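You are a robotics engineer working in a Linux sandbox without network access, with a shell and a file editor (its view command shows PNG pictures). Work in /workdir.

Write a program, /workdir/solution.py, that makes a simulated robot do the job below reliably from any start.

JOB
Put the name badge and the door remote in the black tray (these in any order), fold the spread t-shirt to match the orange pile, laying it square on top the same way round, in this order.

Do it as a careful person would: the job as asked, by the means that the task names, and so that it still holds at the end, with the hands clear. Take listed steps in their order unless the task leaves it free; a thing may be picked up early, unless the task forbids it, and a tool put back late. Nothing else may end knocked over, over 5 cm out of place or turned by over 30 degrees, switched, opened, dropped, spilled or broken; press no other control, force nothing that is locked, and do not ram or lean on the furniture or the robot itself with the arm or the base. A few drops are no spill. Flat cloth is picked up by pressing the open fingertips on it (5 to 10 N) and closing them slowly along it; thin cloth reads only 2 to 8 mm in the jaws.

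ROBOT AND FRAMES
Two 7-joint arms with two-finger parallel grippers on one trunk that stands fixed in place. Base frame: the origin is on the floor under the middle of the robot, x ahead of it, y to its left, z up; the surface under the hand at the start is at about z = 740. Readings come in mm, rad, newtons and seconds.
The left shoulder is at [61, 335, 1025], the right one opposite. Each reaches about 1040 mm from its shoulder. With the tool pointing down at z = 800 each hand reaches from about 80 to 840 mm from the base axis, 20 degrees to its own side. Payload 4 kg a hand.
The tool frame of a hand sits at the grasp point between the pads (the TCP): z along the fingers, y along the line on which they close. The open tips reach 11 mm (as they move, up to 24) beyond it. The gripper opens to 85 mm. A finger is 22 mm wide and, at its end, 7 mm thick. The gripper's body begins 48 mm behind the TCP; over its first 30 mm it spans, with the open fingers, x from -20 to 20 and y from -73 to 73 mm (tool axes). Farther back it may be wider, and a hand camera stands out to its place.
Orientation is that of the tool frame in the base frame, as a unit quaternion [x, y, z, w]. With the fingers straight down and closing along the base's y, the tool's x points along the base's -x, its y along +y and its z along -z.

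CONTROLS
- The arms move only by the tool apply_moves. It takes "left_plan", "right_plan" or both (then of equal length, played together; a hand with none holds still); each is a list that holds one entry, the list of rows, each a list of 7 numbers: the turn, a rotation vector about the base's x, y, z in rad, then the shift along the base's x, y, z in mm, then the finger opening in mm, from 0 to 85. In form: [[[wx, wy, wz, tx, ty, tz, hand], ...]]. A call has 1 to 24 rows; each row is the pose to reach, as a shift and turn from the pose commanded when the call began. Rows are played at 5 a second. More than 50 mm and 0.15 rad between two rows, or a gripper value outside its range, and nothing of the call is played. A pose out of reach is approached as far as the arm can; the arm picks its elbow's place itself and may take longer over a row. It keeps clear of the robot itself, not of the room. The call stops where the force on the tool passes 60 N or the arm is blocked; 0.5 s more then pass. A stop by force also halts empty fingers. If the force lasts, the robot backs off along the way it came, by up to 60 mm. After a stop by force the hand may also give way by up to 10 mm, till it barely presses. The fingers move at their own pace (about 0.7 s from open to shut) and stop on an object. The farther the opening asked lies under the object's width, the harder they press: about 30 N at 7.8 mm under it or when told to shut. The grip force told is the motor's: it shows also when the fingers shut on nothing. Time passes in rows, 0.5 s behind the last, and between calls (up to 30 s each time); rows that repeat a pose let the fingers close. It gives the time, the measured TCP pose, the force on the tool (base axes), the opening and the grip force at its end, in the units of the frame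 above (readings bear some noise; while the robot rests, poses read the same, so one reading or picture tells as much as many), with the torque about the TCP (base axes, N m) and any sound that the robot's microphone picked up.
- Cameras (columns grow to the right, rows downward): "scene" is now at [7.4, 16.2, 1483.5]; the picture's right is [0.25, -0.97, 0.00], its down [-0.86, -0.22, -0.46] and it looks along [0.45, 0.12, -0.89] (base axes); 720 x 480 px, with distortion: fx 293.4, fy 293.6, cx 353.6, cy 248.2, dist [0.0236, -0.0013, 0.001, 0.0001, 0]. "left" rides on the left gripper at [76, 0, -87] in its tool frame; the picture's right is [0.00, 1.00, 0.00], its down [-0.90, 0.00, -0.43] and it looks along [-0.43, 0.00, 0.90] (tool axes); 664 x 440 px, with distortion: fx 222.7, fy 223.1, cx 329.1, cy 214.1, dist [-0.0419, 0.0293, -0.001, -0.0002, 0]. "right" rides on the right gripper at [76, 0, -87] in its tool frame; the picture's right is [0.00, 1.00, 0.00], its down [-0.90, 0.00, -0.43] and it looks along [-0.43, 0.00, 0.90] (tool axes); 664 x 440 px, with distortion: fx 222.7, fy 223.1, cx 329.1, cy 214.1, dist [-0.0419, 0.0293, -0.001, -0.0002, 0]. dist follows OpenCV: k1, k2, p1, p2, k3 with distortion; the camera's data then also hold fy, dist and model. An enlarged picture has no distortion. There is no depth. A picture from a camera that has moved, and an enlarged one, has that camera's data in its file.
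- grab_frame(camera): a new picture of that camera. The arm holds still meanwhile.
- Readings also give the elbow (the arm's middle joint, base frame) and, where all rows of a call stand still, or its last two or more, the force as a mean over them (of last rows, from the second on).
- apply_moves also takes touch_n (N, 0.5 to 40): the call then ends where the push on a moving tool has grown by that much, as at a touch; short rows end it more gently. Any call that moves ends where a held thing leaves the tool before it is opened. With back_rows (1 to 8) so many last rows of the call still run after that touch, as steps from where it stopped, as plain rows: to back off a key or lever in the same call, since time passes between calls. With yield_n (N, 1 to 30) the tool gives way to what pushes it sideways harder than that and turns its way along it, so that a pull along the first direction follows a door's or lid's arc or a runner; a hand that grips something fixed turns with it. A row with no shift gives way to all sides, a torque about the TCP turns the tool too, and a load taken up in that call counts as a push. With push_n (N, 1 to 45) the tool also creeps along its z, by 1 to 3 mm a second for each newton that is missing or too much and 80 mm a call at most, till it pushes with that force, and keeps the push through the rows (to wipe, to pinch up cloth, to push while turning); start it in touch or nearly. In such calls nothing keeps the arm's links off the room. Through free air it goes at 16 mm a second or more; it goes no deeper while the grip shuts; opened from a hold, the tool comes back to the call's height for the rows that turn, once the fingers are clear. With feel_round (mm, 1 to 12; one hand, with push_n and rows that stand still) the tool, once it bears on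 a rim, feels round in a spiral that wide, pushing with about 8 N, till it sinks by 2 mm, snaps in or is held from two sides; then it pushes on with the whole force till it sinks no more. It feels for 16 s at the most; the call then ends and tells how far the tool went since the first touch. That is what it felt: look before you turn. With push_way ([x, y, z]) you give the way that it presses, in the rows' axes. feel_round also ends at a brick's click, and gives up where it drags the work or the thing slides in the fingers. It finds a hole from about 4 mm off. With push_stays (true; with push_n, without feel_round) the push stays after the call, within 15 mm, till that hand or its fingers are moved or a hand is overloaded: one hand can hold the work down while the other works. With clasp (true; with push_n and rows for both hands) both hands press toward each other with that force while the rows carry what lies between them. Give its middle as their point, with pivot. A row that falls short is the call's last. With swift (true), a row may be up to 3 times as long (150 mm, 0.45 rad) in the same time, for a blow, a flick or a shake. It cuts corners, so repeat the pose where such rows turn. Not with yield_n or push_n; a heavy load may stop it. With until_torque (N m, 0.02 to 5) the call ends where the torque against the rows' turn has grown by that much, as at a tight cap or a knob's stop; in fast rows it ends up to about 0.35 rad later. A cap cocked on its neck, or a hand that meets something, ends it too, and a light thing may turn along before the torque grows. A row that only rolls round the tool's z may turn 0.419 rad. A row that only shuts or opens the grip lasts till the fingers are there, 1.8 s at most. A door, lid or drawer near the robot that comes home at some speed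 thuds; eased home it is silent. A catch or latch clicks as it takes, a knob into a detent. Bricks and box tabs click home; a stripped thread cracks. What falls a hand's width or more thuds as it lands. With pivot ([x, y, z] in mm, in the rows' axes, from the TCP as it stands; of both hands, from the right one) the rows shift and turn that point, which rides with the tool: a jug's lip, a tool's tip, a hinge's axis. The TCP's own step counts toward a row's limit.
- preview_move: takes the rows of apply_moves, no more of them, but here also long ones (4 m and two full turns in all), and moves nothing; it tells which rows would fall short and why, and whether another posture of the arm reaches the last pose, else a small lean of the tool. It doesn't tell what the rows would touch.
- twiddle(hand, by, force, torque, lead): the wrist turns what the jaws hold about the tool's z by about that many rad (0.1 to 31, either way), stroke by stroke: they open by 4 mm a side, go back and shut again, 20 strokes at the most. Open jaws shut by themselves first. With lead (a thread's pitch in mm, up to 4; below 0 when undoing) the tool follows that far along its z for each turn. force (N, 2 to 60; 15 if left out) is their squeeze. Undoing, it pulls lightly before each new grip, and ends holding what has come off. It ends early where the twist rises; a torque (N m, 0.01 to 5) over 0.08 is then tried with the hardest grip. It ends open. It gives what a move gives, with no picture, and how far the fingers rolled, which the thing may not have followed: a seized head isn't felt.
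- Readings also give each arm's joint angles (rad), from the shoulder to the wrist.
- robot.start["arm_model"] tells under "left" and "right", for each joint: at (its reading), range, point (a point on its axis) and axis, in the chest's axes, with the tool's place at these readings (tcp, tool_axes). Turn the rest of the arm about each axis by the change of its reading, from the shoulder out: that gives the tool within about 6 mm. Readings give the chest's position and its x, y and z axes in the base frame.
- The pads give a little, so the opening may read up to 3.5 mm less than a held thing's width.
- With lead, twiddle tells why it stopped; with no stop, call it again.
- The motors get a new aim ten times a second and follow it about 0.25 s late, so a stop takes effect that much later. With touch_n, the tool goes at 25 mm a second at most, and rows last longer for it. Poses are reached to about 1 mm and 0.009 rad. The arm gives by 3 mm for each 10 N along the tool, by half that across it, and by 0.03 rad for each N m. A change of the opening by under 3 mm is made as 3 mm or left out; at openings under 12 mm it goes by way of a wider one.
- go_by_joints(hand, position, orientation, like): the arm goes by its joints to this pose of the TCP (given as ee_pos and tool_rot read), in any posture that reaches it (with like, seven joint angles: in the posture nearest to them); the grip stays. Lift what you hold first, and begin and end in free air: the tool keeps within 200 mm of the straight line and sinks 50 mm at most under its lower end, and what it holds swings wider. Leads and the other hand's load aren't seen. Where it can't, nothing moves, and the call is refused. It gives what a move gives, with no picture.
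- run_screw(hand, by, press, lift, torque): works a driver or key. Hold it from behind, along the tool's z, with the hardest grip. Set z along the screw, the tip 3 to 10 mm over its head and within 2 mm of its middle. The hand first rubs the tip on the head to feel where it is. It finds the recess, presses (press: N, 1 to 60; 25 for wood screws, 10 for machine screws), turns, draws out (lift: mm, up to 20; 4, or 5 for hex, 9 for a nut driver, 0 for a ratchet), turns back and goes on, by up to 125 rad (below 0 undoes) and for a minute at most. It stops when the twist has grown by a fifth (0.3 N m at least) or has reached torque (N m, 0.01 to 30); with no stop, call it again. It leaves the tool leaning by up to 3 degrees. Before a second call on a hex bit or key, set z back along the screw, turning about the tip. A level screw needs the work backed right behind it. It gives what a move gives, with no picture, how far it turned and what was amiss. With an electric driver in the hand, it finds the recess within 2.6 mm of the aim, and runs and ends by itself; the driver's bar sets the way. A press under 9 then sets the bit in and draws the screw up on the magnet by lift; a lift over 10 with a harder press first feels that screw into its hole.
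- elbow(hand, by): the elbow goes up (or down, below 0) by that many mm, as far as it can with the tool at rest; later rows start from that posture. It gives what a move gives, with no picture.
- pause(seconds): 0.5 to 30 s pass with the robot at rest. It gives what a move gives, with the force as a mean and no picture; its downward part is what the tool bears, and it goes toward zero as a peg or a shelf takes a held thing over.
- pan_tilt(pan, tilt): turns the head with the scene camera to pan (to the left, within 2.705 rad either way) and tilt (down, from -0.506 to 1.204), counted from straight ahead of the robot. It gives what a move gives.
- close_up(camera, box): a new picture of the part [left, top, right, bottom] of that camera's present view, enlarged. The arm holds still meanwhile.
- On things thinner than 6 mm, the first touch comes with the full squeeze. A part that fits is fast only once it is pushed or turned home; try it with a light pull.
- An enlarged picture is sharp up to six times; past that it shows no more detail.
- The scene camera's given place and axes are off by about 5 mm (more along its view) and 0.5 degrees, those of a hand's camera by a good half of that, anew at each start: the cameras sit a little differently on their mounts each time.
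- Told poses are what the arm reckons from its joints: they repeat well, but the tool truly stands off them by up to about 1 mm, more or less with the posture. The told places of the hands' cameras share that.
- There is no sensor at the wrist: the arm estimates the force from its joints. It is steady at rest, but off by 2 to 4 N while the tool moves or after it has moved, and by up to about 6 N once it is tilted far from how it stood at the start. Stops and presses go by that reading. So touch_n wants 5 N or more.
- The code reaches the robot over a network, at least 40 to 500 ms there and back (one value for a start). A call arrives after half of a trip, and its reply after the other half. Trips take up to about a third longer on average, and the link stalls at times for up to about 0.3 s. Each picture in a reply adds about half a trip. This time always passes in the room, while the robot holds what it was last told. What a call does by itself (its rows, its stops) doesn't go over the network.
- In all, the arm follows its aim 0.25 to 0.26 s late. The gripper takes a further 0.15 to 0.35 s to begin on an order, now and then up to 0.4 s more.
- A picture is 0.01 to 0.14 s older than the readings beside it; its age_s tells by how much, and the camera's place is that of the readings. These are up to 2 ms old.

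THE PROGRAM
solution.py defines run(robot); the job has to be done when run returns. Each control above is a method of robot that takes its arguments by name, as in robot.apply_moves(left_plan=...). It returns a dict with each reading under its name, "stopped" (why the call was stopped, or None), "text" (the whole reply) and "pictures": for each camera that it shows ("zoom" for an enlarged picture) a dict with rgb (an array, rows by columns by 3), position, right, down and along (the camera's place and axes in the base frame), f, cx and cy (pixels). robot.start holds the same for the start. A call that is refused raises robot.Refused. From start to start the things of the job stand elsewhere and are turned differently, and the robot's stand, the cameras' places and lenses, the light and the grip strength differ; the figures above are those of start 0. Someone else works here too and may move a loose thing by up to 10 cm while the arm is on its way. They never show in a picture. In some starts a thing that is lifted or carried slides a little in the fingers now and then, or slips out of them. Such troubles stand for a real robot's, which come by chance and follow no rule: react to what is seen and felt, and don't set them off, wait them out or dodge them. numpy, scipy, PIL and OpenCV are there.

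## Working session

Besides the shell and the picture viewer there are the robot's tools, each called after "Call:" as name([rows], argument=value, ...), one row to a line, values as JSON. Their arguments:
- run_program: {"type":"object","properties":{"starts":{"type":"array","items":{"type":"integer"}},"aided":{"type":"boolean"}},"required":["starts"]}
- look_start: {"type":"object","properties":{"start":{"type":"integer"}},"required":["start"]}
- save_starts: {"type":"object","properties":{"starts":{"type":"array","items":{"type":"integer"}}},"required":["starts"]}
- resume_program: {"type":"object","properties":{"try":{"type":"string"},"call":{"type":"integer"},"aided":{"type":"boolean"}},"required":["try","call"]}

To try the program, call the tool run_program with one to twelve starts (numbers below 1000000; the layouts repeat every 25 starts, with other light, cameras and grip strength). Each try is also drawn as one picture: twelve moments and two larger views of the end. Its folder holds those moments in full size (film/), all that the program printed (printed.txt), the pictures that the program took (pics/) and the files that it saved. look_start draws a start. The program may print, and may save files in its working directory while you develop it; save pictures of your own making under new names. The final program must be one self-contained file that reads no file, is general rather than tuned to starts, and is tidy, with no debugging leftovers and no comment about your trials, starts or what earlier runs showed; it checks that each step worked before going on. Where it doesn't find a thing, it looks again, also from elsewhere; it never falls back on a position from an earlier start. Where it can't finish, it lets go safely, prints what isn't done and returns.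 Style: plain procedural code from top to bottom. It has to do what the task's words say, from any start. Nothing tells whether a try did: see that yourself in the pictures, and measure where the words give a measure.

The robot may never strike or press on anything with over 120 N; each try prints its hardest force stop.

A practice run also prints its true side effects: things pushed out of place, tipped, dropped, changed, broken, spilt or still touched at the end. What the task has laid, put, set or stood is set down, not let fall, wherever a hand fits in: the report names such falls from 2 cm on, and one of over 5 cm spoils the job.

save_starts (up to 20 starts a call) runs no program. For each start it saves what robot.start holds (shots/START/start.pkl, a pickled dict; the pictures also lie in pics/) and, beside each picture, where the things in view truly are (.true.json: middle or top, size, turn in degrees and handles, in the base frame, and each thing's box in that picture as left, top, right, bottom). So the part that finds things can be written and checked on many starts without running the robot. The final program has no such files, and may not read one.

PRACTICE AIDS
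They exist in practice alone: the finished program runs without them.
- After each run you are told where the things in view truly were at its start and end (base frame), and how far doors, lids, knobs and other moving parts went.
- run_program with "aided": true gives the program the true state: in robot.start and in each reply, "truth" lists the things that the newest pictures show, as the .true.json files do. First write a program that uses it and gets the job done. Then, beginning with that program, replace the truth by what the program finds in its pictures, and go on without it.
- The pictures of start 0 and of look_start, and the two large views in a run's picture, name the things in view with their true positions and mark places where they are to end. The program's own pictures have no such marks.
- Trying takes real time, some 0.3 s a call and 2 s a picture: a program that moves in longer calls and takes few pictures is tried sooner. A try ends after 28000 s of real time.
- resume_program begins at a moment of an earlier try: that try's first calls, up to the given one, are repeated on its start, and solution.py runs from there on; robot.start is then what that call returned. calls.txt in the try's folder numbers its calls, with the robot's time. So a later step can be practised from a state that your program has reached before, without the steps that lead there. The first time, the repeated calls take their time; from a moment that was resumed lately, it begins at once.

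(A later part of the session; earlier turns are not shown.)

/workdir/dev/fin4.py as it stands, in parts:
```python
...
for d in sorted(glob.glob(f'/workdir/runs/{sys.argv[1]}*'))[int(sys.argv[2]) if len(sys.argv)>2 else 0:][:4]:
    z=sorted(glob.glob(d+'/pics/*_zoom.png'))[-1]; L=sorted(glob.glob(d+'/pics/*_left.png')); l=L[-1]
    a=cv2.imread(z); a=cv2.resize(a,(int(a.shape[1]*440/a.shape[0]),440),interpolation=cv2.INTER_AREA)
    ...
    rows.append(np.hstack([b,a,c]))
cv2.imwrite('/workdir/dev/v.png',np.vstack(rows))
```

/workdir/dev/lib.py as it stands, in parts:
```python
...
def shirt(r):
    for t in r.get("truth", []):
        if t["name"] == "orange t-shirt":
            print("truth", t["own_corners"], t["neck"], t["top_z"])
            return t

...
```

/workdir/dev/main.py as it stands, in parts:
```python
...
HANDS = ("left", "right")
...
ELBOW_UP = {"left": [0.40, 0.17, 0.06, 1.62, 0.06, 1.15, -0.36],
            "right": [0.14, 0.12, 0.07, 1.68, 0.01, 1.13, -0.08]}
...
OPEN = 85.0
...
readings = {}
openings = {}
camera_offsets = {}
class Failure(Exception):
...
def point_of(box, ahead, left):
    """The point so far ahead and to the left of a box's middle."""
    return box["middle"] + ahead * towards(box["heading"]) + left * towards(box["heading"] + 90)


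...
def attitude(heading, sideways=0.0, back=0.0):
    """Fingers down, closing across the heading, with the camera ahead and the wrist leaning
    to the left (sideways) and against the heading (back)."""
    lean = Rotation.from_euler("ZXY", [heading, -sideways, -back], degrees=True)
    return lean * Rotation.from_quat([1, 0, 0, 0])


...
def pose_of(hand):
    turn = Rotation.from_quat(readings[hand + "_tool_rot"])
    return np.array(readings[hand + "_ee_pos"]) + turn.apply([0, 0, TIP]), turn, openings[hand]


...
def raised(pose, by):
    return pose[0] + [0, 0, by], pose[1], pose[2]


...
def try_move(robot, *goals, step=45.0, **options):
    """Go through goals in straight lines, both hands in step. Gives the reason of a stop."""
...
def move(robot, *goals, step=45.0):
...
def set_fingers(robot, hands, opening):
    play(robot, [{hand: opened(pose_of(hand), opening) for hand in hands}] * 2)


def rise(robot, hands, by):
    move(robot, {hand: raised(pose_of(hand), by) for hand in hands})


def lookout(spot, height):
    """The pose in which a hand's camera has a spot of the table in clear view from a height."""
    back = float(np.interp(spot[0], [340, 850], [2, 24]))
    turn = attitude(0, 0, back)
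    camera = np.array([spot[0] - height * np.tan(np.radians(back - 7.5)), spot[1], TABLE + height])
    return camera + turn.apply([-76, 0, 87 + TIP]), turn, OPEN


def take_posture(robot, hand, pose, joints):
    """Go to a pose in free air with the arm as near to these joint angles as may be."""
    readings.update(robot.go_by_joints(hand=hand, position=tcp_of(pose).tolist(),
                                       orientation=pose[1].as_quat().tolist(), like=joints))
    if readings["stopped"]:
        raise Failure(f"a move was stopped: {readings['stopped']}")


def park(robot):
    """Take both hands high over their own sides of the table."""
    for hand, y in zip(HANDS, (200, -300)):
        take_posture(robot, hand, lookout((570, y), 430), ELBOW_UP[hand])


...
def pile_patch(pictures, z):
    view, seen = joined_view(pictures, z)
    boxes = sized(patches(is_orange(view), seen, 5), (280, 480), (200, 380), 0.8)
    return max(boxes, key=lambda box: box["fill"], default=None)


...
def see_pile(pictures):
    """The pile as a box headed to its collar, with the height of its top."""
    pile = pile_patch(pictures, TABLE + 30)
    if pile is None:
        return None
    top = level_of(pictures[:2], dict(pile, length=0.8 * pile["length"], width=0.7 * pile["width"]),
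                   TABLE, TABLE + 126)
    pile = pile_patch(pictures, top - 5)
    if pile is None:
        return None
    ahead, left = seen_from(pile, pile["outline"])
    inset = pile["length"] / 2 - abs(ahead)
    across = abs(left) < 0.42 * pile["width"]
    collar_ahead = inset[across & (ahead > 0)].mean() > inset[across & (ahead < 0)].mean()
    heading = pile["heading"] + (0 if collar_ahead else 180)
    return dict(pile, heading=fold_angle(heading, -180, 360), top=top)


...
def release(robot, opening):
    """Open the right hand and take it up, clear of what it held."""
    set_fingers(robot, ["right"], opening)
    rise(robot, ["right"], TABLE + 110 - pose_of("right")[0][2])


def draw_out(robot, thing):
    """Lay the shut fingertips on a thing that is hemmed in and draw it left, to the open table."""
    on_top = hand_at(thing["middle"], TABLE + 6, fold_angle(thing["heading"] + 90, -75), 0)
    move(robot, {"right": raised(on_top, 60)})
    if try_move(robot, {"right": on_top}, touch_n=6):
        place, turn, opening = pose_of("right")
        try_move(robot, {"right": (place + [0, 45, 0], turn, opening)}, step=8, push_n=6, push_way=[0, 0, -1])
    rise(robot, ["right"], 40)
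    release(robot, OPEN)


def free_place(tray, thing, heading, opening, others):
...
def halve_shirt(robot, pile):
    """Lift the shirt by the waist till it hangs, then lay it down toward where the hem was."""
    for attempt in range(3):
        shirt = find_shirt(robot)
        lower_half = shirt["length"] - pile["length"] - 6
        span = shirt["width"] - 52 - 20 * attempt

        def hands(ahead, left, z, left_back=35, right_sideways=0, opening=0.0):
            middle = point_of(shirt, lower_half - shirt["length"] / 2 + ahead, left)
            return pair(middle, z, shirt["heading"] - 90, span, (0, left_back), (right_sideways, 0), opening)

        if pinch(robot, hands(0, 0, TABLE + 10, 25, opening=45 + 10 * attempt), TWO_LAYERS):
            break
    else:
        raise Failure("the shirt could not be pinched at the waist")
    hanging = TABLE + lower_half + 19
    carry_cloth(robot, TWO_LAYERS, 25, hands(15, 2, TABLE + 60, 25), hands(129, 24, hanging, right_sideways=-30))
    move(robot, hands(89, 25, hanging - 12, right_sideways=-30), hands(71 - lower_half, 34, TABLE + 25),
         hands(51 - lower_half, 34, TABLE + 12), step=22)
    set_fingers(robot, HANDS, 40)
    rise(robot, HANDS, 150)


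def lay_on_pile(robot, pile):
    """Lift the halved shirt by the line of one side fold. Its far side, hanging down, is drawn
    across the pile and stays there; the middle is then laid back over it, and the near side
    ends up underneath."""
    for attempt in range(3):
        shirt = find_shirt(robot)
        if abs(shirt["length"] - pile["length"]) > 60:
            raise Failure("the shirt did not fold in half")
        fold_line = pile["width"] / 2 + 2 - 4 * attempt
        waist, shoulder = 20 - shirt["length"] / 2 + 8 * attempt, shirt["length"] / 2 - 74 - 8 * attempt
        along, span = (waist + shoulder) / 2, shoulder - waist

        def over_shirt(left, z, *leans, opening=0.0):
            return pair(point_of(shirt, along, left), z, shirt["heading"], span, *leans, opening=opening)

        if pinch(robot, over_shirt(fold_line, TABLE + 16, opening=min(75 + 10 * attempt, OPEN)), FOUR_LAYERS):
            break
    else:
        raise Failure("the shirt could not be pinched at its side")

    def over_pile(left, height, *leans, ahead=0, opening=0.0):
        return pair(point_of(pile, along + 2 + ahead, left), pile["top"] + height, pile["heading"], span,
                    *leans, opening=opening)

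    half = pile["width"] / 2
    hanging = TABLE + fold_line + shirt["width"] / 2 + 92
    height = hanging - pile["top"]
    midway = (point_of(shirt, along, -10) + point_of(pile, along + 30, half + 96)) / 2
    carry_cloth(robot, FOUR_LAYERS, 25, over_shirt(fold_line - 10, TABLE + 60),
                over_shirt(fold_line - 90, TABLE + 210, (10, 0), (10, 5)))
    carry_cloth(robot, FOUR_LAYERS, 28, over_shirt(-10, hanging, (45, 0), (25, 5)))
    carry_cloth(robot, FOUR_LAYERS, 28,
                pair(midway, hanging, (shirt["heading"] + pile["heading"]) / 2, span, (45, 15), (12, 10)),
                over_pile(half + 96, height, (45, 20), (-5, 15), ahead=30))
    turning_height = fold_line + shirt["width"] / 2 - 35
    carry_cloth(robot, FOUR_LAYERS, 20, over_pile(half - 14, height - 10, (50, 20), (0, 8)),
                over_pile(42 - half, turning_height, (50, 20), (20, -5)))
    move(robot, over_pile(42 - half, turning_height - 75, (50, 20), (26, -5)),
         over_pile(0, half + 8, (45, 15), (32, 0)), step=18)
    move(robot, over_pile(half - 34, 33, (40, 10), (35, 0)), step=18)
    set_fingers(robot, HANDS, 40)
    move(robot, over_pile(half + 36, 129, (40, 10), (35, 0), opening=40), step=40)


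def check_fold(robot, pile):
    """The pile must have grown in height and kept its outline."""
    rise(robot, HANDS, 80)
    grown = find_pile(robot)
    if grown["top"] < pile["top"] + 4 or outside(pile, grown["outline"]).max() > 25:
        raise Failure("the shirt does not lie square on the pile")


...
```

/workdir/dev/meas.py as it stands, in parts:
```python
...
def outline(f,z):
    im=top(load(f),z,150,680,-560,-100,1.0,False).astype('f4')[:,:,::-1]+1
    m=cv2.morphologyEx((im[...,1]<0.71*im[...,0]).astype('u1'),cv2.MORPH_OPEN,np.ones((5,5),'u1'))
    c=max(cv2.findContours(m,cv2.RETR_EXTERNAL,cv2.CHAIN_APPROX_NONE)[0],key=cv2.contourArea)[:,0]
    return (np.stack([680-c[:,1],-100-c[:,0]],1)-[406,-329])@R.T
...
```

```bash
cd /workdir; cat > dev/tail_pat.py <<'EOF'


def _truth(robot, tag):
    r = robot.grab_frame(camera="scene")
    for t in r.get("truth", []):
        if t["name"] == "orange t-shirt":
            print(tag, t["centre"], t["corners"], t["top_z"])
def _side(robot):
    move(robot, {"right": (np.array([330., -330, 1150]), attitude(0, 0, 4), 85.)})
    move(robot, {"left": (np.array([400., 0, 950]), attitude(90, 0, -30), 85.)}, {"left": (np.array([400., -20, 860]), attitude(90, 0, -75), 85.)})
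    robot.grab_frame(camera="left")
    move(robot, {"left": (np.array([400., 100, 1000]), attitude(90, 0, -30), 85.)})
    robot.close_up(camera="scene", box=[410, 150, 650, 370])
def run(robot):
    readings.update(robot.start)
    openings.update(dict.fromkeys(HANDS, 40))
    camera_offsets.update(dict.fromkeys(HANDS, 0.0))
    pile = {"middle": np.array([405., -336]), "heading": -0.4, "length": 361, "width": 291, "top": 778}
    _truth(robot, "before")
    take_posture(robot, "left", lookout((570, 200), 430), ELBOW_UP["left"])
    for side, ahead in [(1, a) for a in (-0.42, -0.25, -0.05, 0.15, 0.35)] + [(-1, a) for a in (0.35, 0.15, -0.05, -0.25, -0.42)]:
        spot = point_of(pile, ahead * pile["length"], side * (pile["width"] / 2 - 18))
        pose = (np.array([*spot, pile["top"] + 65]), attitude(pile["heading"], 15, 0), 0)
        move(robot, {"right": pose})
        try_move(robot, {"right": raised(pose, -65)}, touch_n=10)
        print(pose_of("right")[0].round(), readings["right_ft_force"], readings["right_elbow"], end=" ")
        move(robot, {"right": pose})
        _truth(robot, "")
    rise(robot, ["right"], 100)
    park(robot)
    _side(robot)
    _truth(robot, "end")
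EOF
cat dev/main.py dev/tail_pat.py > solution.py
```

```text
(no output)
```

Call:
resume_program(try="024_start16565", call=100, aided=true)

```text
start 16565: the program ran to its end; ended at 312 s after 51 calls; force stops 0; side effects: none; picture: runs/028_start16565/film.png
truly, at the start (base frame, mm): name badge middle [654.0, -235.0, 746.0], turned -111.0 degrees; black tray top [708.0, -378.0, 744.0], turned -87.0 degrees; door remote middle [759.0, -195.0, 748.0], turned -91.0 degrees; orange t-shirt middle [592.0, 205.0, 742.0], its own corners (two of the hem, then the upper outer ends) [[353.0, -169.0, 742.0], [850.0, -156.0, 742.0], [949.0, 397.0, 741.0], [225.0, 378.0, 741.0]], the middle of its top edge [583.0, 518.0, 742.0], 100% lying open; folded orange t-shirt middle [406.0, -329.0, 769.0], turned -89.0 degrees; folded orange t-shirt middle [411.0, -323.0, 750.0], turned -91.0 degrees; black tray middle [708.0, -378.0, 754.0], turned -87.0 degrees
truly, at the end (base frame, mm): name badge middle [709.0, -409.0, 750.0], turned -176.0 degrees; black tray top [708.0, -378.0, 744.0], turned -87.0 degrees; door remote middle [706.0, -350.0, 752.0], turned -177.0 degrees; orange t-shirt middle [399.0, -337.0, 791.0], its own corners (two of the hem, then the upper outer ends) [[550.0, -276.0, 780.0], [536.0, -385.0, 780.0], [452.0, -291.0, 780.0], [448.0, -369.0, 784.0]], the middle of its top edge [579.0, -334.0, 781.0], 30% lying open; folded orange t-shirt middle [406.0, -329.0, 769.0], turned -89.0 degrees; folded orange t-shirt middle [411.0, -323.0, 750.0], turned -91.0 degrees
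before [399.0, -337.0, 792.0] [[249.0, -201.0, 819.0], [244.0, -478.0, 797.0], [574.0, -468.0, 799.0], [554.0, -185.0, 800.0]] 826.0
[ 255. -208.  786.] [1.1, -0.9, 3.6] [237.0, -245.0, 1397.0]  [399.0, -338.0, 792.0] [[247.0, -199.0, 784.0], [244.0, -478.0, 797.0], [574.0, -468.0, 799.0], [554.0, -184.0, 799.0]] 821.0
[ 316. -206.  786.] [-1.9, -1.5, 2.9] [263.1, -256.2, 1386.2]  [399.0, -337.0, 792.0] [[247.0, -199.0, 784.0], [245.0, -478.0, 797.0], [574.0, -467.0, 798.0], [554.0, -183.0, 798.0]] 821.0
[ 389. -208.  787.] [-1.5, -1.3, 3.2] [291.1, -263.0, 1370.0]  [399.0, -337.0, 792.0] [[248.0, -198.0, 784.0], [245.0, -478.0, 797.0], [574.0, -467.0, 798.0], [552.0, -181.0, 799.0]] 821.0
[ 460. -208.  787.] [-2.0, -0.4, 4.9] [322.2, -269.0, 1349.1]  [399.0, -337.0, 791.0] [[248.0, -198.0, 784.0], [245.0, -478.0, 797.0], [574.0, -467.0, 798.0], [551.0, -180.0, 797.0]] 821.0
[ 532. -209.  788.] [-1.7, -0.7, 4.8] [354.8, -272.1, 1319.9]  [399.0, -337.0, 791.0] [[248.0, -198.0, 784.0], [245.0, -478.0, 797.0], [574.0, -467.0, 798.0], [551.0, -176.0, 791.0]] 821.0
[ 531. -464.  842.] [-1.2, 0.7, 0.5] [294.2, -410.0, 1365.1]  [399.0, -337.0, 791.0] [[248.0, -198.0, 784.0], [245.0, -478.0, 797.0], [574.0, -467.0, 798.0], [551.0, -176.0, 791.0]] 821.0
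[ 460. -464.  844.] [-2.0, 0.6, 0.6] [248.0, -403.2, 1394.2]  [399.0, -337.0, 791.0] [[248.0, -198.0, 784.0], [245.0, -478.0, 797.0], [574.0, -467.0, 798.0], [551.0, -176.0, 791.0]] 821.0
[ 387. -463.  842.] [-0.6, 0.4, 0.1] [201.0, -391.0, 1416.2]  [399.0, -337.0, 791.0] [[248.0, -198.0, 784.0], [245.0, -478.0, 797.0], [574.0, -467.0, 798.0], [551.0, -176.0, 791.0]] 821.0
[ 313. -463.  788.] [-0.5, -0.7, 4.5] [221.7, -378.1, 1409.9]  [399.0, -337.0, 791.0] [[248.0, -200.0, 783.0], [246.0, -478.0, 796.0], [572.0, -468.0, 797.0], [551.0, -178.0, 793.0]] 815.0
[ 252. -462.  830.] [-1.1, 0.1, 2.0] [116.9, -430.8, 1428.7]  [399.0, -337.0, 791.0] [[248.0, -200.0, 783.0], [246.0, -478.0, 796.0], [572.0, -468.0, 797.0], [551.0, -178.0, 793.0]] 815.0
end [399.0, -337.0, 791.0] [[248.0, -200.0, 783.0], [246.0, -478.0, 796.0], [572.0, -468.0, 797.0], [551.0, -178.0, 793.0]] 815.0
```

```bash
cd /workdir; cp dev/main.py solution.py; cat > dev/side.py <<'EOF'
import sys, glob; sys.path.insert(0,'dev')
from geo import *
rows=[]
for d in [d for a in sys.argv[1:] for d in sorted(glob.glob(f'runs/{a}*'))]:
    z=sorted(glob.glob(d+'/pics/*_zoom.png'))[-1]; l=sorted(glob.glob(d+'/pics/*_left.png'))[-1]
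    a=cv2.imread(z); a=cv2.resize(a,(int(a.shape[1]*330/a.shape[0]),330),interpolation=cv2.INTER_AREA)
    c=cv2.imread(l)[::-1,::-1][240:350,180:480]; c=cv2.resize(c,None,fx=3,fy=3,interpolation=cv2.INTER_CUBIC)
    cv2.putText(c,d[5:],(5,20),0,.7,(0,128,0),2)
    rows.append(np.hstack([a[:,60:460],c]))
cv2.imwrite('dev/v.png',np.vstack(rows))
EOF
python3 dev/side.py 024_start16565 028
```

```text
(no output)
```

View /workdir/dev/v.png

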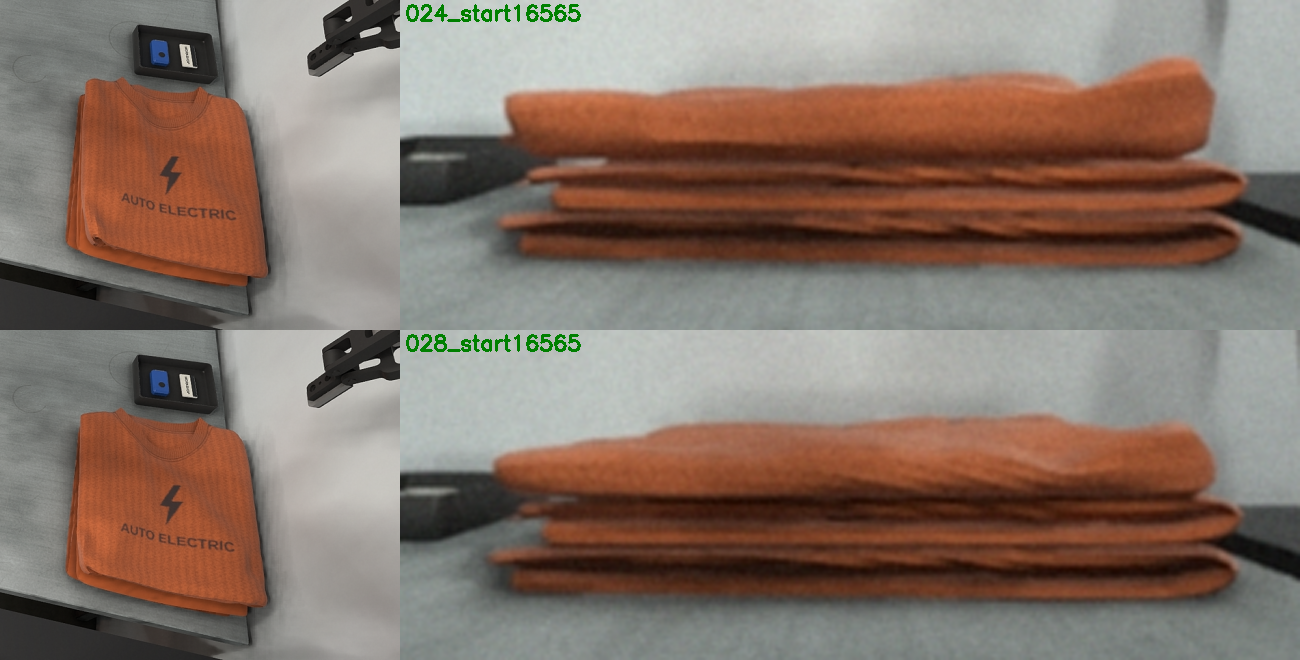

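```bash
cd /workdir; python3 - <<'EOF'
s=open('dev/tail_pat.py').read()
s=s.replace('attitude(pile["heading"], 15, 0)','attitude(pile["heading"], 15 if side > 0 else 33, 0)').replace('pile["width"] / 2 - 18','pile["width"] / 2 - 22')
s=s.replace('''        try_move(robot, {"right": raised(pose, -65)}, touch_n=10)\n''','''        print((try_move(robot, {"right": raised(pose, -65)}, touch_n=10) or "")[30:80], end=" ")\n''')
open('dev/tail_pat.py','w').write(s)
EOF
cat dev/main.py dev/tail_pat.py > solution.py
```

```text
(no output)
```

Call:
resume_program(try="024_start16565", call=100, aided=true)

```text
start 16565: the program ran to its end; ended at 318 s after 51 calls; force stops 0; side effects: none; picture: runs/029_start16565/film.png
truly, at the start (base frame, mm): name badge middle [654.0, -235.0, 746.0], turned -111.0 degrees; black tray top [708.0, -378.0, 744.0], turned -87.0 degrees; door remote middle [759.0, -195.0, 748.0], turned -91.0 degrees; orange t-shirt middle [592.0, 205.0, 742.0], its own corners (two of the hem, then the upper outer ends) [[353.0, -169.0, 742.0], [850.0, -156.0, 742.0], [949.0, 397.0, 741.0], [225.0, 378.0, 741.0]], the middle of its top edge [583.0, 518.0, 742.0], 100% lying open; folded orange t-shirt middle [406.0, -329.0, 769.0], turned -89.0 degrees; folded orange t-shirt middle [411.0, -323.0, 750.0], turned -91.0 degrees; black tray middle [708.0, -378.0, 754.0], turned -87.0 degrees
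truly, at the end (base frame, mm): name badge middle [709.0, -409.0, 750.0], turned -176.0 degrees; black tray top [708.0, -378.0, 744.0], turned -87.0 degrees; door remote middle [706.0, -350.0, 752.0], turned -177.0 degrees; orange t-shirt middle [399.0, -338.0, 790.0], its own corners (two of the hem, then the upper outer ends) [[550.0, -276.0, 780.0], [537.0, -384.0, 780.0], [453.0, -292.0, 780.0], [449.0, -369.0, 784.0]], the middle of its top edge [579.0, -331.0, 781.0], 30% lying open; folded orange t-shirt middle [406.0, -329.0, 769.0], turned -89.0 degrees; folded orange t-shirt middle [411.0, -323.0, 750.0], turned -91.0 degrees
 -185.0, 800.0]] 826.0
 the force on the tool changed by as much as was a [ 255. -212.  787.] [0.7, -1.1, 3.9] [235.0, -246.0, 1398.0]  [399.0, -338.0, 792.0] [[247.0, -198.0, 797.0], [245.0, -479.0, 797.0], [574.0, -468.0, 799.0], [554.0, -184.0, 799.0]] 821.0
 the force on the tool changed by as much as was a [ 315. -212.  787.] [-1.4, -1.0, 3.4] [261.1, -259.2, 1388.2]  [399.0, -337.0, 792.0] [[247.0, -196.0, 797.0], [245.0, -478.0, 797.0], [574.0, -467.0, 798.0], [553.0, -181.0, 798.0]] 821.0
 the force on the tool changed by as much as was a [ 387. -212.  788.] [-1.3, -1.5, 3.5] [291.1, -271.0, 1371.0]  [399.0, -336.0, 791.0] [[248.0, -196.0, 797.0], [245.0, -478.0, 798.0], [574.0, -466.0, 797.0], [551.0, -180.0, 798.0]] 821.0
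 the force on the tool changed by as much as was a [ 460. -212.  788.] [-2.0, -0.4, 5.0] [322.9, -274.1, 1347.9]  [399.0, -336.0, 791.0] [[248.0, -196.0, 797.0], [245.0, -478.0, 798.0], [574.0, -466.0, 797.0], [551.0, -179.0, 796.0]] 821.0
 the force on the tool changed by as much as was a [ 533. -212.  789.] [-1.6, -1.0, 5.4] [356.2, -278.9, 1319.0]  [399.0, -336.0, 791.0] [[248.0, -196.0, 797.0], [245.0, -478.0, 798.0], [574.0, -466.0, 797.0], [551.0, -176.0, 791.0]] 821.0
 the force on the tool changed by as much as was a [ 532. -461.  790.] [-1.6, -0.5, 3.8] [357.0, -329.8, 1322.9]  [399.0, -337.0, 791.0] [[248.0, -196.0, 797.0], [246.0, -479.0, 798.0], [565.0, -476.0, 787.0], [551.0, -176.0, 791.0]] 821.0
 the force on the tool changed by as much as was a [ 459. -460.  790.] [-0.5, 0.4, 4.3] [328.9, -324.0, 1348.1]  [400.0, -337.0, 791.0] [[248.0, -197.0, 797.0], [247.0, -480.0, 798.0], [564.0, -477.0, 787.0], [551.0, -176.0, 791.0]] 821.0
 the force on the tool changed by as much as was a [ 387. -459.  790.] [-0.5, -1.4, 5.8] [303.0, -316.0, 1368.1]  [400.0, -337.0, 791.0] [[248.0, -199.0, 798.0], [248.0, -480.0, 799.0], [564.0, -477.0, 786.0], [551.0, -176.0, 792.0]] 821.0
 the force on the tool changed by as much as was a [ 314. -460.  791.] [1.3, -1.5, 4.3] [283.1, -302.9, 1380.0]  [399.0, -338.0, 790.0] [[248.0, -199.0, 797.0], [248.0, -482.0, 795.0], [563.0, -477.0, 786.0], [551.0, -177.0, 792.0]] 815.0
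 [ 271. -458.  840.] [-0.7, -3.1, 0.6] [213.0, -367.0, 1415.1]  [399.0, -338.0, 790.0] [[248.0, -199.0, 797.0], [248.0, -482.0, 795.0], [563.0, -477.0, 786.0], [551.0, -177.0, 792.0]] 815.0
end [399.0, -338.0, 790.0] [[248.0, -199.0, 797.0], [248.0, -482.0, 795.0], [563.0, -477.0, 786.0], [551.0, -177.0, 792.0]] 815.0
```

```bash
cd /workdir; cp dev/main.py solution.py; python3 dev/side.py 024_start16565 029
```

```text
(no output)
```

View /workdir/dev/v.png

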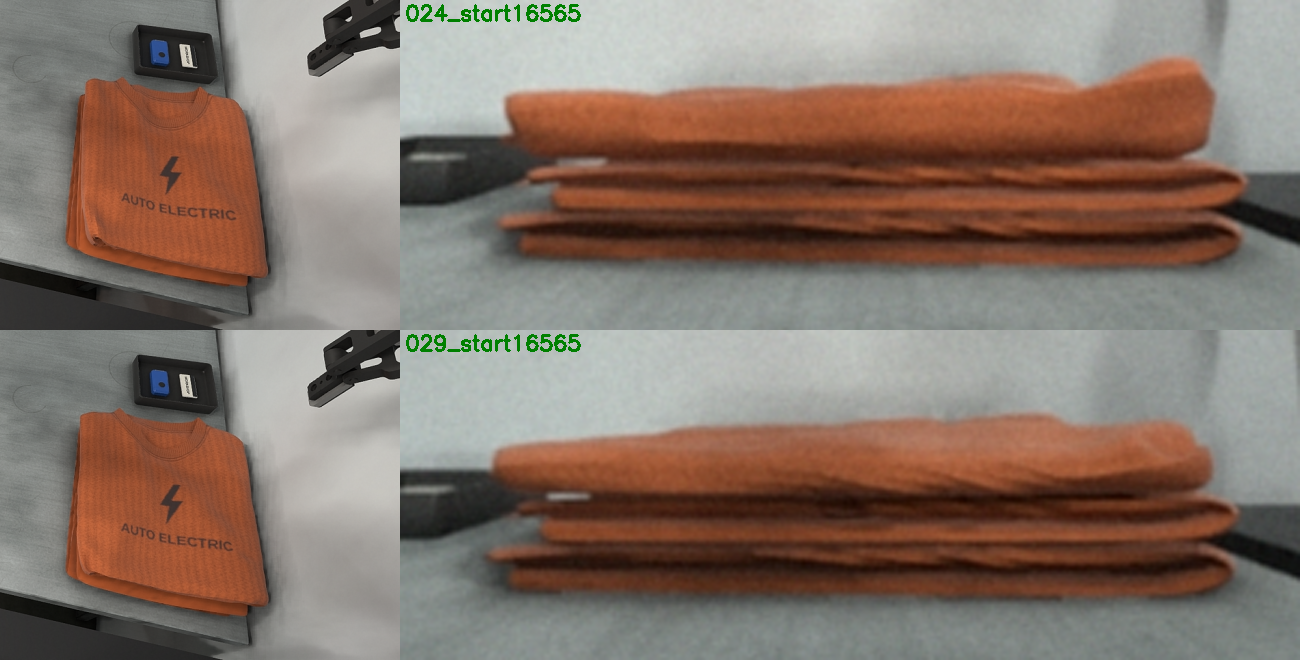

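```bash
cd /workdir; python3 - <<'EOF'
s=open('dev/main.py').read()
def rep(a,b):
    global s
    assert s.count(a)==1,a
    s=s.replace(a,b)
rep('pile = pile_patch(pictures, top - 5)','pile = pile_patch(pictures, top)')
rep('shirt["length"] - pile["length"] - 6','shirt["length"] - pile["length"] - 8')
rep('''    ends up underneath."""
    for attempt''','''    ends up underneath. The folds spread when they are patted down, so they are made narrow."""
    half = pile["width"] / 2 - 7
    for attempt''')
rep('fold_line = pile["width"] / 2 + 2 - 4 * attempt','fold_line = half + 2 - 4 * attempt')
rep('''    half = pile["width"] / 2
    hanging''','''    hanging''')
rep('turning_height = fold_line + shirt["width"] / 2 - 35','turning_height = fold_line + half + 66')
s=s.replace('42 - half','45 - half')
rep('over_pile(half - 34, 33','over_pile(half - 31, 33')
rep('''def check_fold(robot, pile):
    """The pile must have grown in height and kept its outline."""
    rise(robot, HANDS, 80)
''','''def pat_down(robot, pile):
    """Press both side folds flat, spot by spot, with the right hand's shut fingertips."""
    rise(robot, HANDS, 80)
    take_posture(robot, "left", lookout((570, 200), 430), ELBOW_UP["left"])
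    shares = np.linspace(-0.42, 0.35, 5)
    for side, lean, way in ((1, 15, shares), (-1, 33, shares[::-1])):
        for share in way:
            spot = point_of(pile, share * pile["length"], side * (pile["width"] / 2 - 22))
            above = np.array([*spot, pile["top"] + 70]), attitude(pile["heading"], lean, -15), 0
            move(robot, {"right": above})
            try_move(robot, {"right": raised(above, -65)}, touch_n=10)
            move(robot, {"right": above})
    release(robot, OPEN)
    rise(robot, ["right"], 130)


def check_fold(robot, pile):
    """The pile must have grown in height and kept its outline."""
''')
rep('''    lay_on_pile(robot, pile)
    check''','''    lay_on_pile(robot, pile)
    pat_down(robot, pile)
    check''')
rep('''    release(robot, OPEN)
    rise(robot, ["right"], 130)
''','''    rise(robot, ["right"], 130)
    set_fingers(robot, ["right"], OPEN)
''')
open('dev/main.py','w').write(s)
EOF
diff dev/main_v3.py dev/main.py; cat dev/main.py dev/tail_log.py dev/tail_meas.py > solution.py
```

```text
36c36
< MAP_CORNER, MAP_SIZE = np.array([170, -530]), (860, 1260)  # the table, drawn at 1 mm a pixel
---
> MAP_CORNER, MAP_SIZE = np.array([150, -530]), (880, 1260)  # the table, drawn at 1 mm a pixel
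192c192
<     back = float(np.interp(spot[0], [380, 850], [4, 24]))
---
>     back = float(np.interp(spot[0], [340, 850], [2, 24]))
417c417
<     pile = pile_patch(pictures, top - 5)
---
>     pile = pile_patch(pictures, top)
443c443
<         box = see([look(robot, hand, (x, y), 430) for x in (380, 570, 760)])
---
>         box = see([look(robot, hand, (x, y), 430) for x in (340, 560, 760)])
664c664
<         lower_half = shirt["length"] - pile["length"] - 6
---
>         lower_half = shirt["length"] - pile["length"] - 8
686c686,687
<     ends up underneath."""
---
>     ends up underneath. The folds spread when they are patted down, so they are made narrow."""
>     half = pile["width"] / 2 - 7
691c692
<         fold_line = pile["width"] / 2 + 2 - 4 * attempt
---
>         fold_line = half + 2 - 4 * attempt
707d707
<     half = pile["width"] / 2
717c717
<     turning_height = fold_line + shirt["width"] / 2 - 35
---
>     turning_height = fold_line + half + 66
719,720c719,720
<                 over_pile(42 - half, turning_height, (50, 20), (20, -5)))
<     move(robot, over_pile(42 - half, turning_height - 75, (50, 20), (26, -5)),
---
>                 over_pile(45 - half, turning_height, (50, 20), (20, -5)))
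>     move(robot, over_pile(45 - half, turning_height - 75, (50, 20), (26, -5)),
722c722
<     move(robot, over_pile(half - 34, 33, (40, 10), (35, 0)), step=18)
---
>     move(robot, over_pile(half - 31, 33, (40, 10), (35, 0)), step=18)
726a727,742
> def pat_down(robot, pile):
>     """Press both side folds flat, spot by spot, with the right hand's shut fingertips."""
>     rise(robot, HANDS, 80)
>     take_posture(robot, "left", lookout((570, 200), 430), ELBOW_UP["left"])
>     shares = np.linspace(-0.42, 0.35, 5)
>     for side, lean, way in ((1, 15, shares), (-1, 33, shares[::-1])):
>         for share in way:
>             spot = point_of(pile, share * pile["length"], side * (pile["width"] / 2 - 22))
>             above = np.array([*spot, pile["top"] + 70]), attitude(pile["heading"], lean, -15), 0
>             move(robot, {"right": above})
>             try_move(robot, {"right": raised(above, -65)}, touch_n=10)
>             move(robot, {"right": above})
>     rise(robot, ["right"], 130)
>     set_fingers(robot, ["right"], OPEN)
> 
> 
729d744
<     rise(robot, HANDS, 80)
739a755
>     pat_down(robot, pile)
```

Call:
run_program(starts=[17617,16565,14463,15514], aided=true)

```text
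start 17617: the program ran to its end; ended at 317 s after 152 calls; force stops 0; side effects: none; picture: runs/030_start17617/film.png
truly, at the start (base frame, mm): name badge middle [660.0, -218.0, 746.0], turned -116.0 degrees; black tray top [747.0, -378.0, 744.0], turned -103.0 degrees; door remote middle [746.0, -220.0, 748.0], turned -52.0 degrees; orange t-shirt middle [592.0, 205.0, 742.0], its own corners (two of the hem, then the upper outer ends) [[353.0, -168.0, 742.0], [850.0, -155.0, 742.0], [949.0, 397.0, 741.0], [225.0, 378.0, 741.0]], the middle of its top edge [583.0, 519.0, 742.0], 100% lying open; folded orange t-shirt middle [406.0, -329.0, 769.0], turned -89.0 degrees; folded orange t-shirt middle [411.0, -322.0, 750.0], turned -91.0 degrees; black tray middle [747.0, -378.0, 754.0], turned -103.0 degrees
truly, at the end (base frame, mm): name badge middle [742.0, -404.0, 750.0], turned 168.0 degrees; black tray top [747.0, -378.0, 744.0], turned -103.0 degrees; door remote middle [738.0, -342.0, 752.0], turned -12.0 degrees; orange t-shirt middle [390.0, -327.0, 791.0], its own corners (two of the hem, then the upper outer ends) [[525.0, -301.0, 781.0], [517.0, -318.0, 783.0], [463.0, -240.0, 780.0], [446.0, -365.0, 787.0]], the middle of its top edge [568.0, -326.0, 782.0], 27% lying open; folded orange t-shirt middle [406.0, -329.0, 769.0], turned -89.0 degrees; folded orange t-shirt middle [411.0, -322.0, 750.0], turned -91.0 degrees
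The badge and the remote are in the tray, and the shirt is folded on the pile.

start 16565: the program ran to its end; ended at 345 s after 152 calls; force stops 0; side effects: none; picture: runs/030_start16565/film.png
truly, at the start (base frame, mm): name badge middle [654.0, -235.0, 746.0], turned -111.0 degrees; black tray top [708.0, -378.0, 744.0], turned -87.0 degrees; door remote middle [759.0, -195.0, 748.0], turned -91.0 degrees; orange t-shirt middle [592.0, 205.0, 742.0], its own corners (two of the hem, then the upper outer ends) [[353.0, -169.0, 742.0], [850.0, -156.0, 742.0], [949.0, 397.0, 741.0], [225.0, 378.0, 741.0]], the middle of its top edge [583.0, 518.0, 742.0], 100% lying open; folded orange t-shirt middle [406.0, -329.0, 769.0], turned -89.0 degrees; folded orange t-shirt middle [411.0, -323.0, 750.0], turned -91.0 degrees; black tray middle [708.0, -378.0, 754.0], turned -87.0 degrees
truly, at the end (base frame, mm): name badge middle [710.0, -408.0, 750.0], turned -176.0 degrees; black tray top [708.0, -378.0, 744.0], turned -87.0 degrees; door remote middle [695.0, -351.0, 752.0], turned -176.0 degrees; orange t-shirt middle [395.0, -334.0, 791.0], its own corners (two of the hem, then the upper outer ends) [[522.0, -300.0, 781.0], [540.0, -355.0, 781.0], [457.0, -260.0, 780.0], [448.0, -366.0, 789.0]], the middle of its top edge [576.0, -330.0, 781.0], 27% lying open; folded orange t-shirt middle [406.0, -329.0, 769.0], turned -89.0 degrees; folded orange t-shirt middle [411.0, -323.0, 750.0], turned -91.0 degrees
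The badge and the remote are in the tray, and the shirt is folded on the pile.

start 14463: the program ran to its end; ended at 316 s after 153 calls; force stops 0; side effects: none; picture: runs/030_start14463/film.png
truly, at the start (base frame, mm): name badge middle [647.0, -209.0, 746.0], turned -119.0 degrees; black tray top [764.0, -372.0, 744.0], turned -84.0 degrees; door remote middle [713.0, -219.0, 748.0], turned -96.0 degrees; orange t-shirt middle [592.0, 205.0, 742.0], its own corners (two of the hem, then the upper outer ends) [[353.0, -168.0, 742.0], [850.0, -155.0, 742.0], [949.0, 397.0, 741.0], [225.0, 378.0, 741.0]], the middle of its top edge [583.0, 519.0, 742.0], 100% lying open; folded orange t-shirt middle [406.0, -329.0, 769.0], turned -89.0 degrees; folded orange t-shirt middle [411.0, -322.0, 750.0], turned -91.0 degrees; black tray middle [764.0, -372.0, 754.0], turned -84.0 degrees
truly, at the end (base frame, mm): name badge middle [763.0, -402.0, 750.0], turned -173.0 degrees; black tray top [764.0, -372.0, 744.0], turned -84.0 degrees; door remote middle [757.0, -342.0, 752.0], turned -174.0 degrees; orange t-shirt middle [399.0, -325.0, 792.0], its own corners (two of the hem, then the upper outer ends) [[533.0, -272.0, 781.0], [538.0, -321.0, 781.0], [463.0, -243.0, 780.0], [458.0, -355.0, 789.0]], the middle of its top edge [578.0, -336.0, 781.0], 28% lying open; folded orange t-shirt middle [406.0, -329.0, 769.0], turned -89.0 degrees; folded orange t-shirt middle [411.0, -322.0, 750.0], turned -91.0 degrees
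The badge and the remote are in the tray, and the shirt is folded on the pile.

start 15514: the program ran to its end; ended at 351 s after 152 calls; force stops 0; side effects: none; picture: runs/030_start15514/film.png
truly, at the start (base frame, mm): name badge middle [678.0, -205.0, 746.0], turned -104.0 degrees; black tray top [684.0, -375.0, 744.0], turned -87.0 degrees; door remote middle [765.0, -237.0, 748.0], turned -46.0 degrees; orange t-shirt middle [592.0, 205.0, 742.0], its own corners (two of the hem, then the upper outer ends) [[353.0, -169.0, 742.0], [850.0, -156.0, 742.0], [949.0, 397.0, 741.0], [225.0, 378.0, 741.0]], the middle of its top edge [583.0, 518.0, 742.0], 100% lying open; folded orange t-shirt middle [406.0, -329.0, 769.0], turned -89.0 degrees; folded orange t-shirt middle [411.0, -323.0, 750.0], turned -91.0 degrees; black tray middle [684.0, -375.0, 754.0], turned -87.0 degrees
truly, at the end (base frame, mm): name badge middle [685.0, -403.0, 750.0], turned -177.0 degrees; black tray top [684.0, -375.0, 744.0], turned -87.0 degrees; door remote middle [682.0, -345.0, 752.0], turned 4.0 degrees; orange t-shirt middle [396.0, -328.0, 791.0], its own corners (two of the hem, then the upper outer ends) [[533.0, -300.0, 780.0], [533.0, -345.0, 780.0], [454.0, -250.0, 780.0], [453.0, -362.0, 788.0]], the middle of its top edge [576.0, -330.0, 781.0], 27% lying open; folded orange t-shirt middle [406.0, -329.0, 769.0], turned -89.0 degrees; folded orange t-shirt middle [411.0, -323.0, 750.0], turned -91.0 degrees
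The badge and the remote are in the tray, and the shirt is folded on the pile.
```

```bash
cd /workdir; cp dev/main_v3.py solution.py; python3 dev/meas.py 030; python3 dev/side.py 030; grep -A1 "touch_n': 10" runs/030_start16565/log.txt | cut -c1-150
```

```text
 14463 far   7 near [-12 -11 -11 -12 -14] right [ -9 -10  -7  -7  -5] corners x [-16 -23 -18 -34] y [-25 -26  -7  -8] mid [399.0, -325.0] neck [578.0, -336.0] top 818.0
          (403,-332) h0.0 359x288 top 770 | (563,44) h92.1 374x492 | (414,-320) h0.0 361x263 top 809
 15514 far   5 near [-17 -16 -15 -14 -18] right [-8 -3 -2 -5 -6] corners x [-15 -24 -38 -34] y [-22 -12  -8  -6] mid [396.0, -328.0] neck [576.0, -330.0] top 813.0
          (408,-330) h0.0 360x288 top 772 | (565,55) h91.2 374x491 | (415,-324) h0.7 357x278 top 804
 16565 far   3 near [ -9 -10 -12  -9 -10] right [-7  0  6  8  9] corners x [-12 -20 -30 -31] y [-22 -15   3 -14] mid [395.0, -334.0] neck [576.0, -330.0] top 816.0
          (406,-334) h0.0 358x287 top 779 | (563,56) h92.1 373x491 | (413,-328) h0.0 361x275 top 814
 17617 far  -3 near [-3 -3 -3  1 -1] right [-15 -16 -13 -12 -11] corners x [ -9  -9 -24 -37] y [-21 -19 -19 -10] mid [390.0, -327.0] neck [568.0, -326.0] top 821.0
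          (401,-330) h0.0 361x288 top 765 | (563,64) h92.1 371x492 | (400,-318) h-0.2 369x265 top 802
mean [   3.  -10.  -10.  -10.   -8.  -11.  -10.   -7.   -4.   -4.   -3.  -13.  -19.  -28.  -34.  -22.  -18.   -8.   -9.  395. -328.  574. -330.  817.]
sd   [4. 5. 5. 4. 6. 6. 3. 6. 7. 7. 7. 3. 6. 7. 2. 2. 5. 8. 3. 3. 3. 4. 4. 3.]
245 play 2 {'touch_n': 10} stopped in row 2 (right hand): the force on the tool changed by as much as was asked; the commanded pose now lies on the ro
       r tip [ 256. -213.  789.] goal [ 256. -212.  784.] w 0.0 g 16.1 F [-0.2, -2.3, 4.8] el [ 259. -237. 1384.] q [0.46, 0.55, -0.21, 2.17, 0.21, 0.
--
252 play 2 {'touch_n': 10} stopped in row 2 (right hand): the force on the tool changed by as much as was asked; the commanded pose now lies on the ro
       r tip [ 325. -212.  788.] goal [ 325. -212.  784.] w 0.0 g 15.5 F [-0.1, -0.4, 3.8] el [ 288. -240. 1367.] q [0.4, 0.62, -0.17, 1.99, 0.22, 0.9
--
258 play 2 {'touch_n': 10} stopped in row 2 (right hand): the force on the tool changed by as much as was asked; the commanded pose now lies on the ro
       r tip [ 394. -212.  788.] goal [ 394. -212.  784.] w 0.0 g 16.2 F [0.4, -1.0, 5.8] el [ 319. -241. 1344.] q [0.35, 0.71, -0.14, 1.77, 0.22, 1.0
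--
265 play 2 {'touch_n': 10} stopped in row 2 (right hand): the force on the tool changed by as much as was asked; the commanded pose now lies on the ro
       r tip [ 464. -212.  789.] goal [ 463. -212.  784.] w 0.0 g 15.8 F [-0.6, 0.9, 4.6] el [ 350. -239. 1315.] q [0.32, 0.81, -0.11, 1.53, 0.23, 1.1
--
272 play 2 {'touch_n': 10}  
       r tip [ 532. -212.  787.] goal [ 532. -212.  784.] w 0.0 g 15.9 F [0.0, -0.6, 6.2] el [ 383. -236. 1278.] q [0.3, 0.93, -0.09, 1.26, 0.22, 1.31
--
279 play 2 {'touch_n': 10} stopped in row 2 (right hand): the force on the tool changed by as much as was asked; the commanded pose now lies on the ro
       r tip [ 532. -456.  792.] goal [ 532. -456.  784.] w 0.0 g 15.4 F [-1.3, 0.5, 2.7] el [ 392. -289. 1280.] q [0.14, 0.92, 0.09, 1.43, 0.5, 1.19,
--
285 play 2 {'touch_n': 10} stopped in row 2 (right hand): the force on the tool changed by as much as was asked; the commanded pose now lies on the ro
       r tip [ 463. -455.  791.] goal [ 463. -456.  784.] w 0.0 g 16.1 F [1.2, -0.6, 5.2] el [ 363. -285. 1313.] q [0.17, 0.82, 0.11, 1.69, 0.52, 1.05
--
292 play 2 {'touch_n': 10} stopped in row 2 (right hand): the force on the tool changed by as much as was asked; the commanded pose now lies on the ro
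       r tip [ 394. -456.  790.] goal [ 394. -456.  784.] w 0.0 g 16.2 F [-0.2, -0.2, 4.5] el [ 336. -276. 1338.] q [0.21, 0.73, 0.13, 1.94, 0.57, 0.9
--
298 play 2 {'touch_n': 10} stopped in row 2 (right hand): the force on the tool changed by as much as was asked; the commanded pose now lies on the ro
       r tip [ 324. -455.  790.] goal [ 325. -456.  784.] w 0.0 g 15.9 F [-0.3, -2.2, 6.2] el [ 313. -268. 1356.] q [0.26, 0.66, 0.16, 2.17, 0.62, 0.7
--
304 play 2 {'touch_n': 10} stopped in row 2 (right hand): the force on the tool changed by as much as was asked; the commanded pose now lies on the ro
       r tip [ 256. -455.  791.] goal [ 256. -456.  784.] w 0.0 g 16.3 F [-1.1, -1.6, 4.9] el [ 291. -261. 1370.] q [0.31, 0.61, 0.19, 2.39, 0.7, 0.65
```

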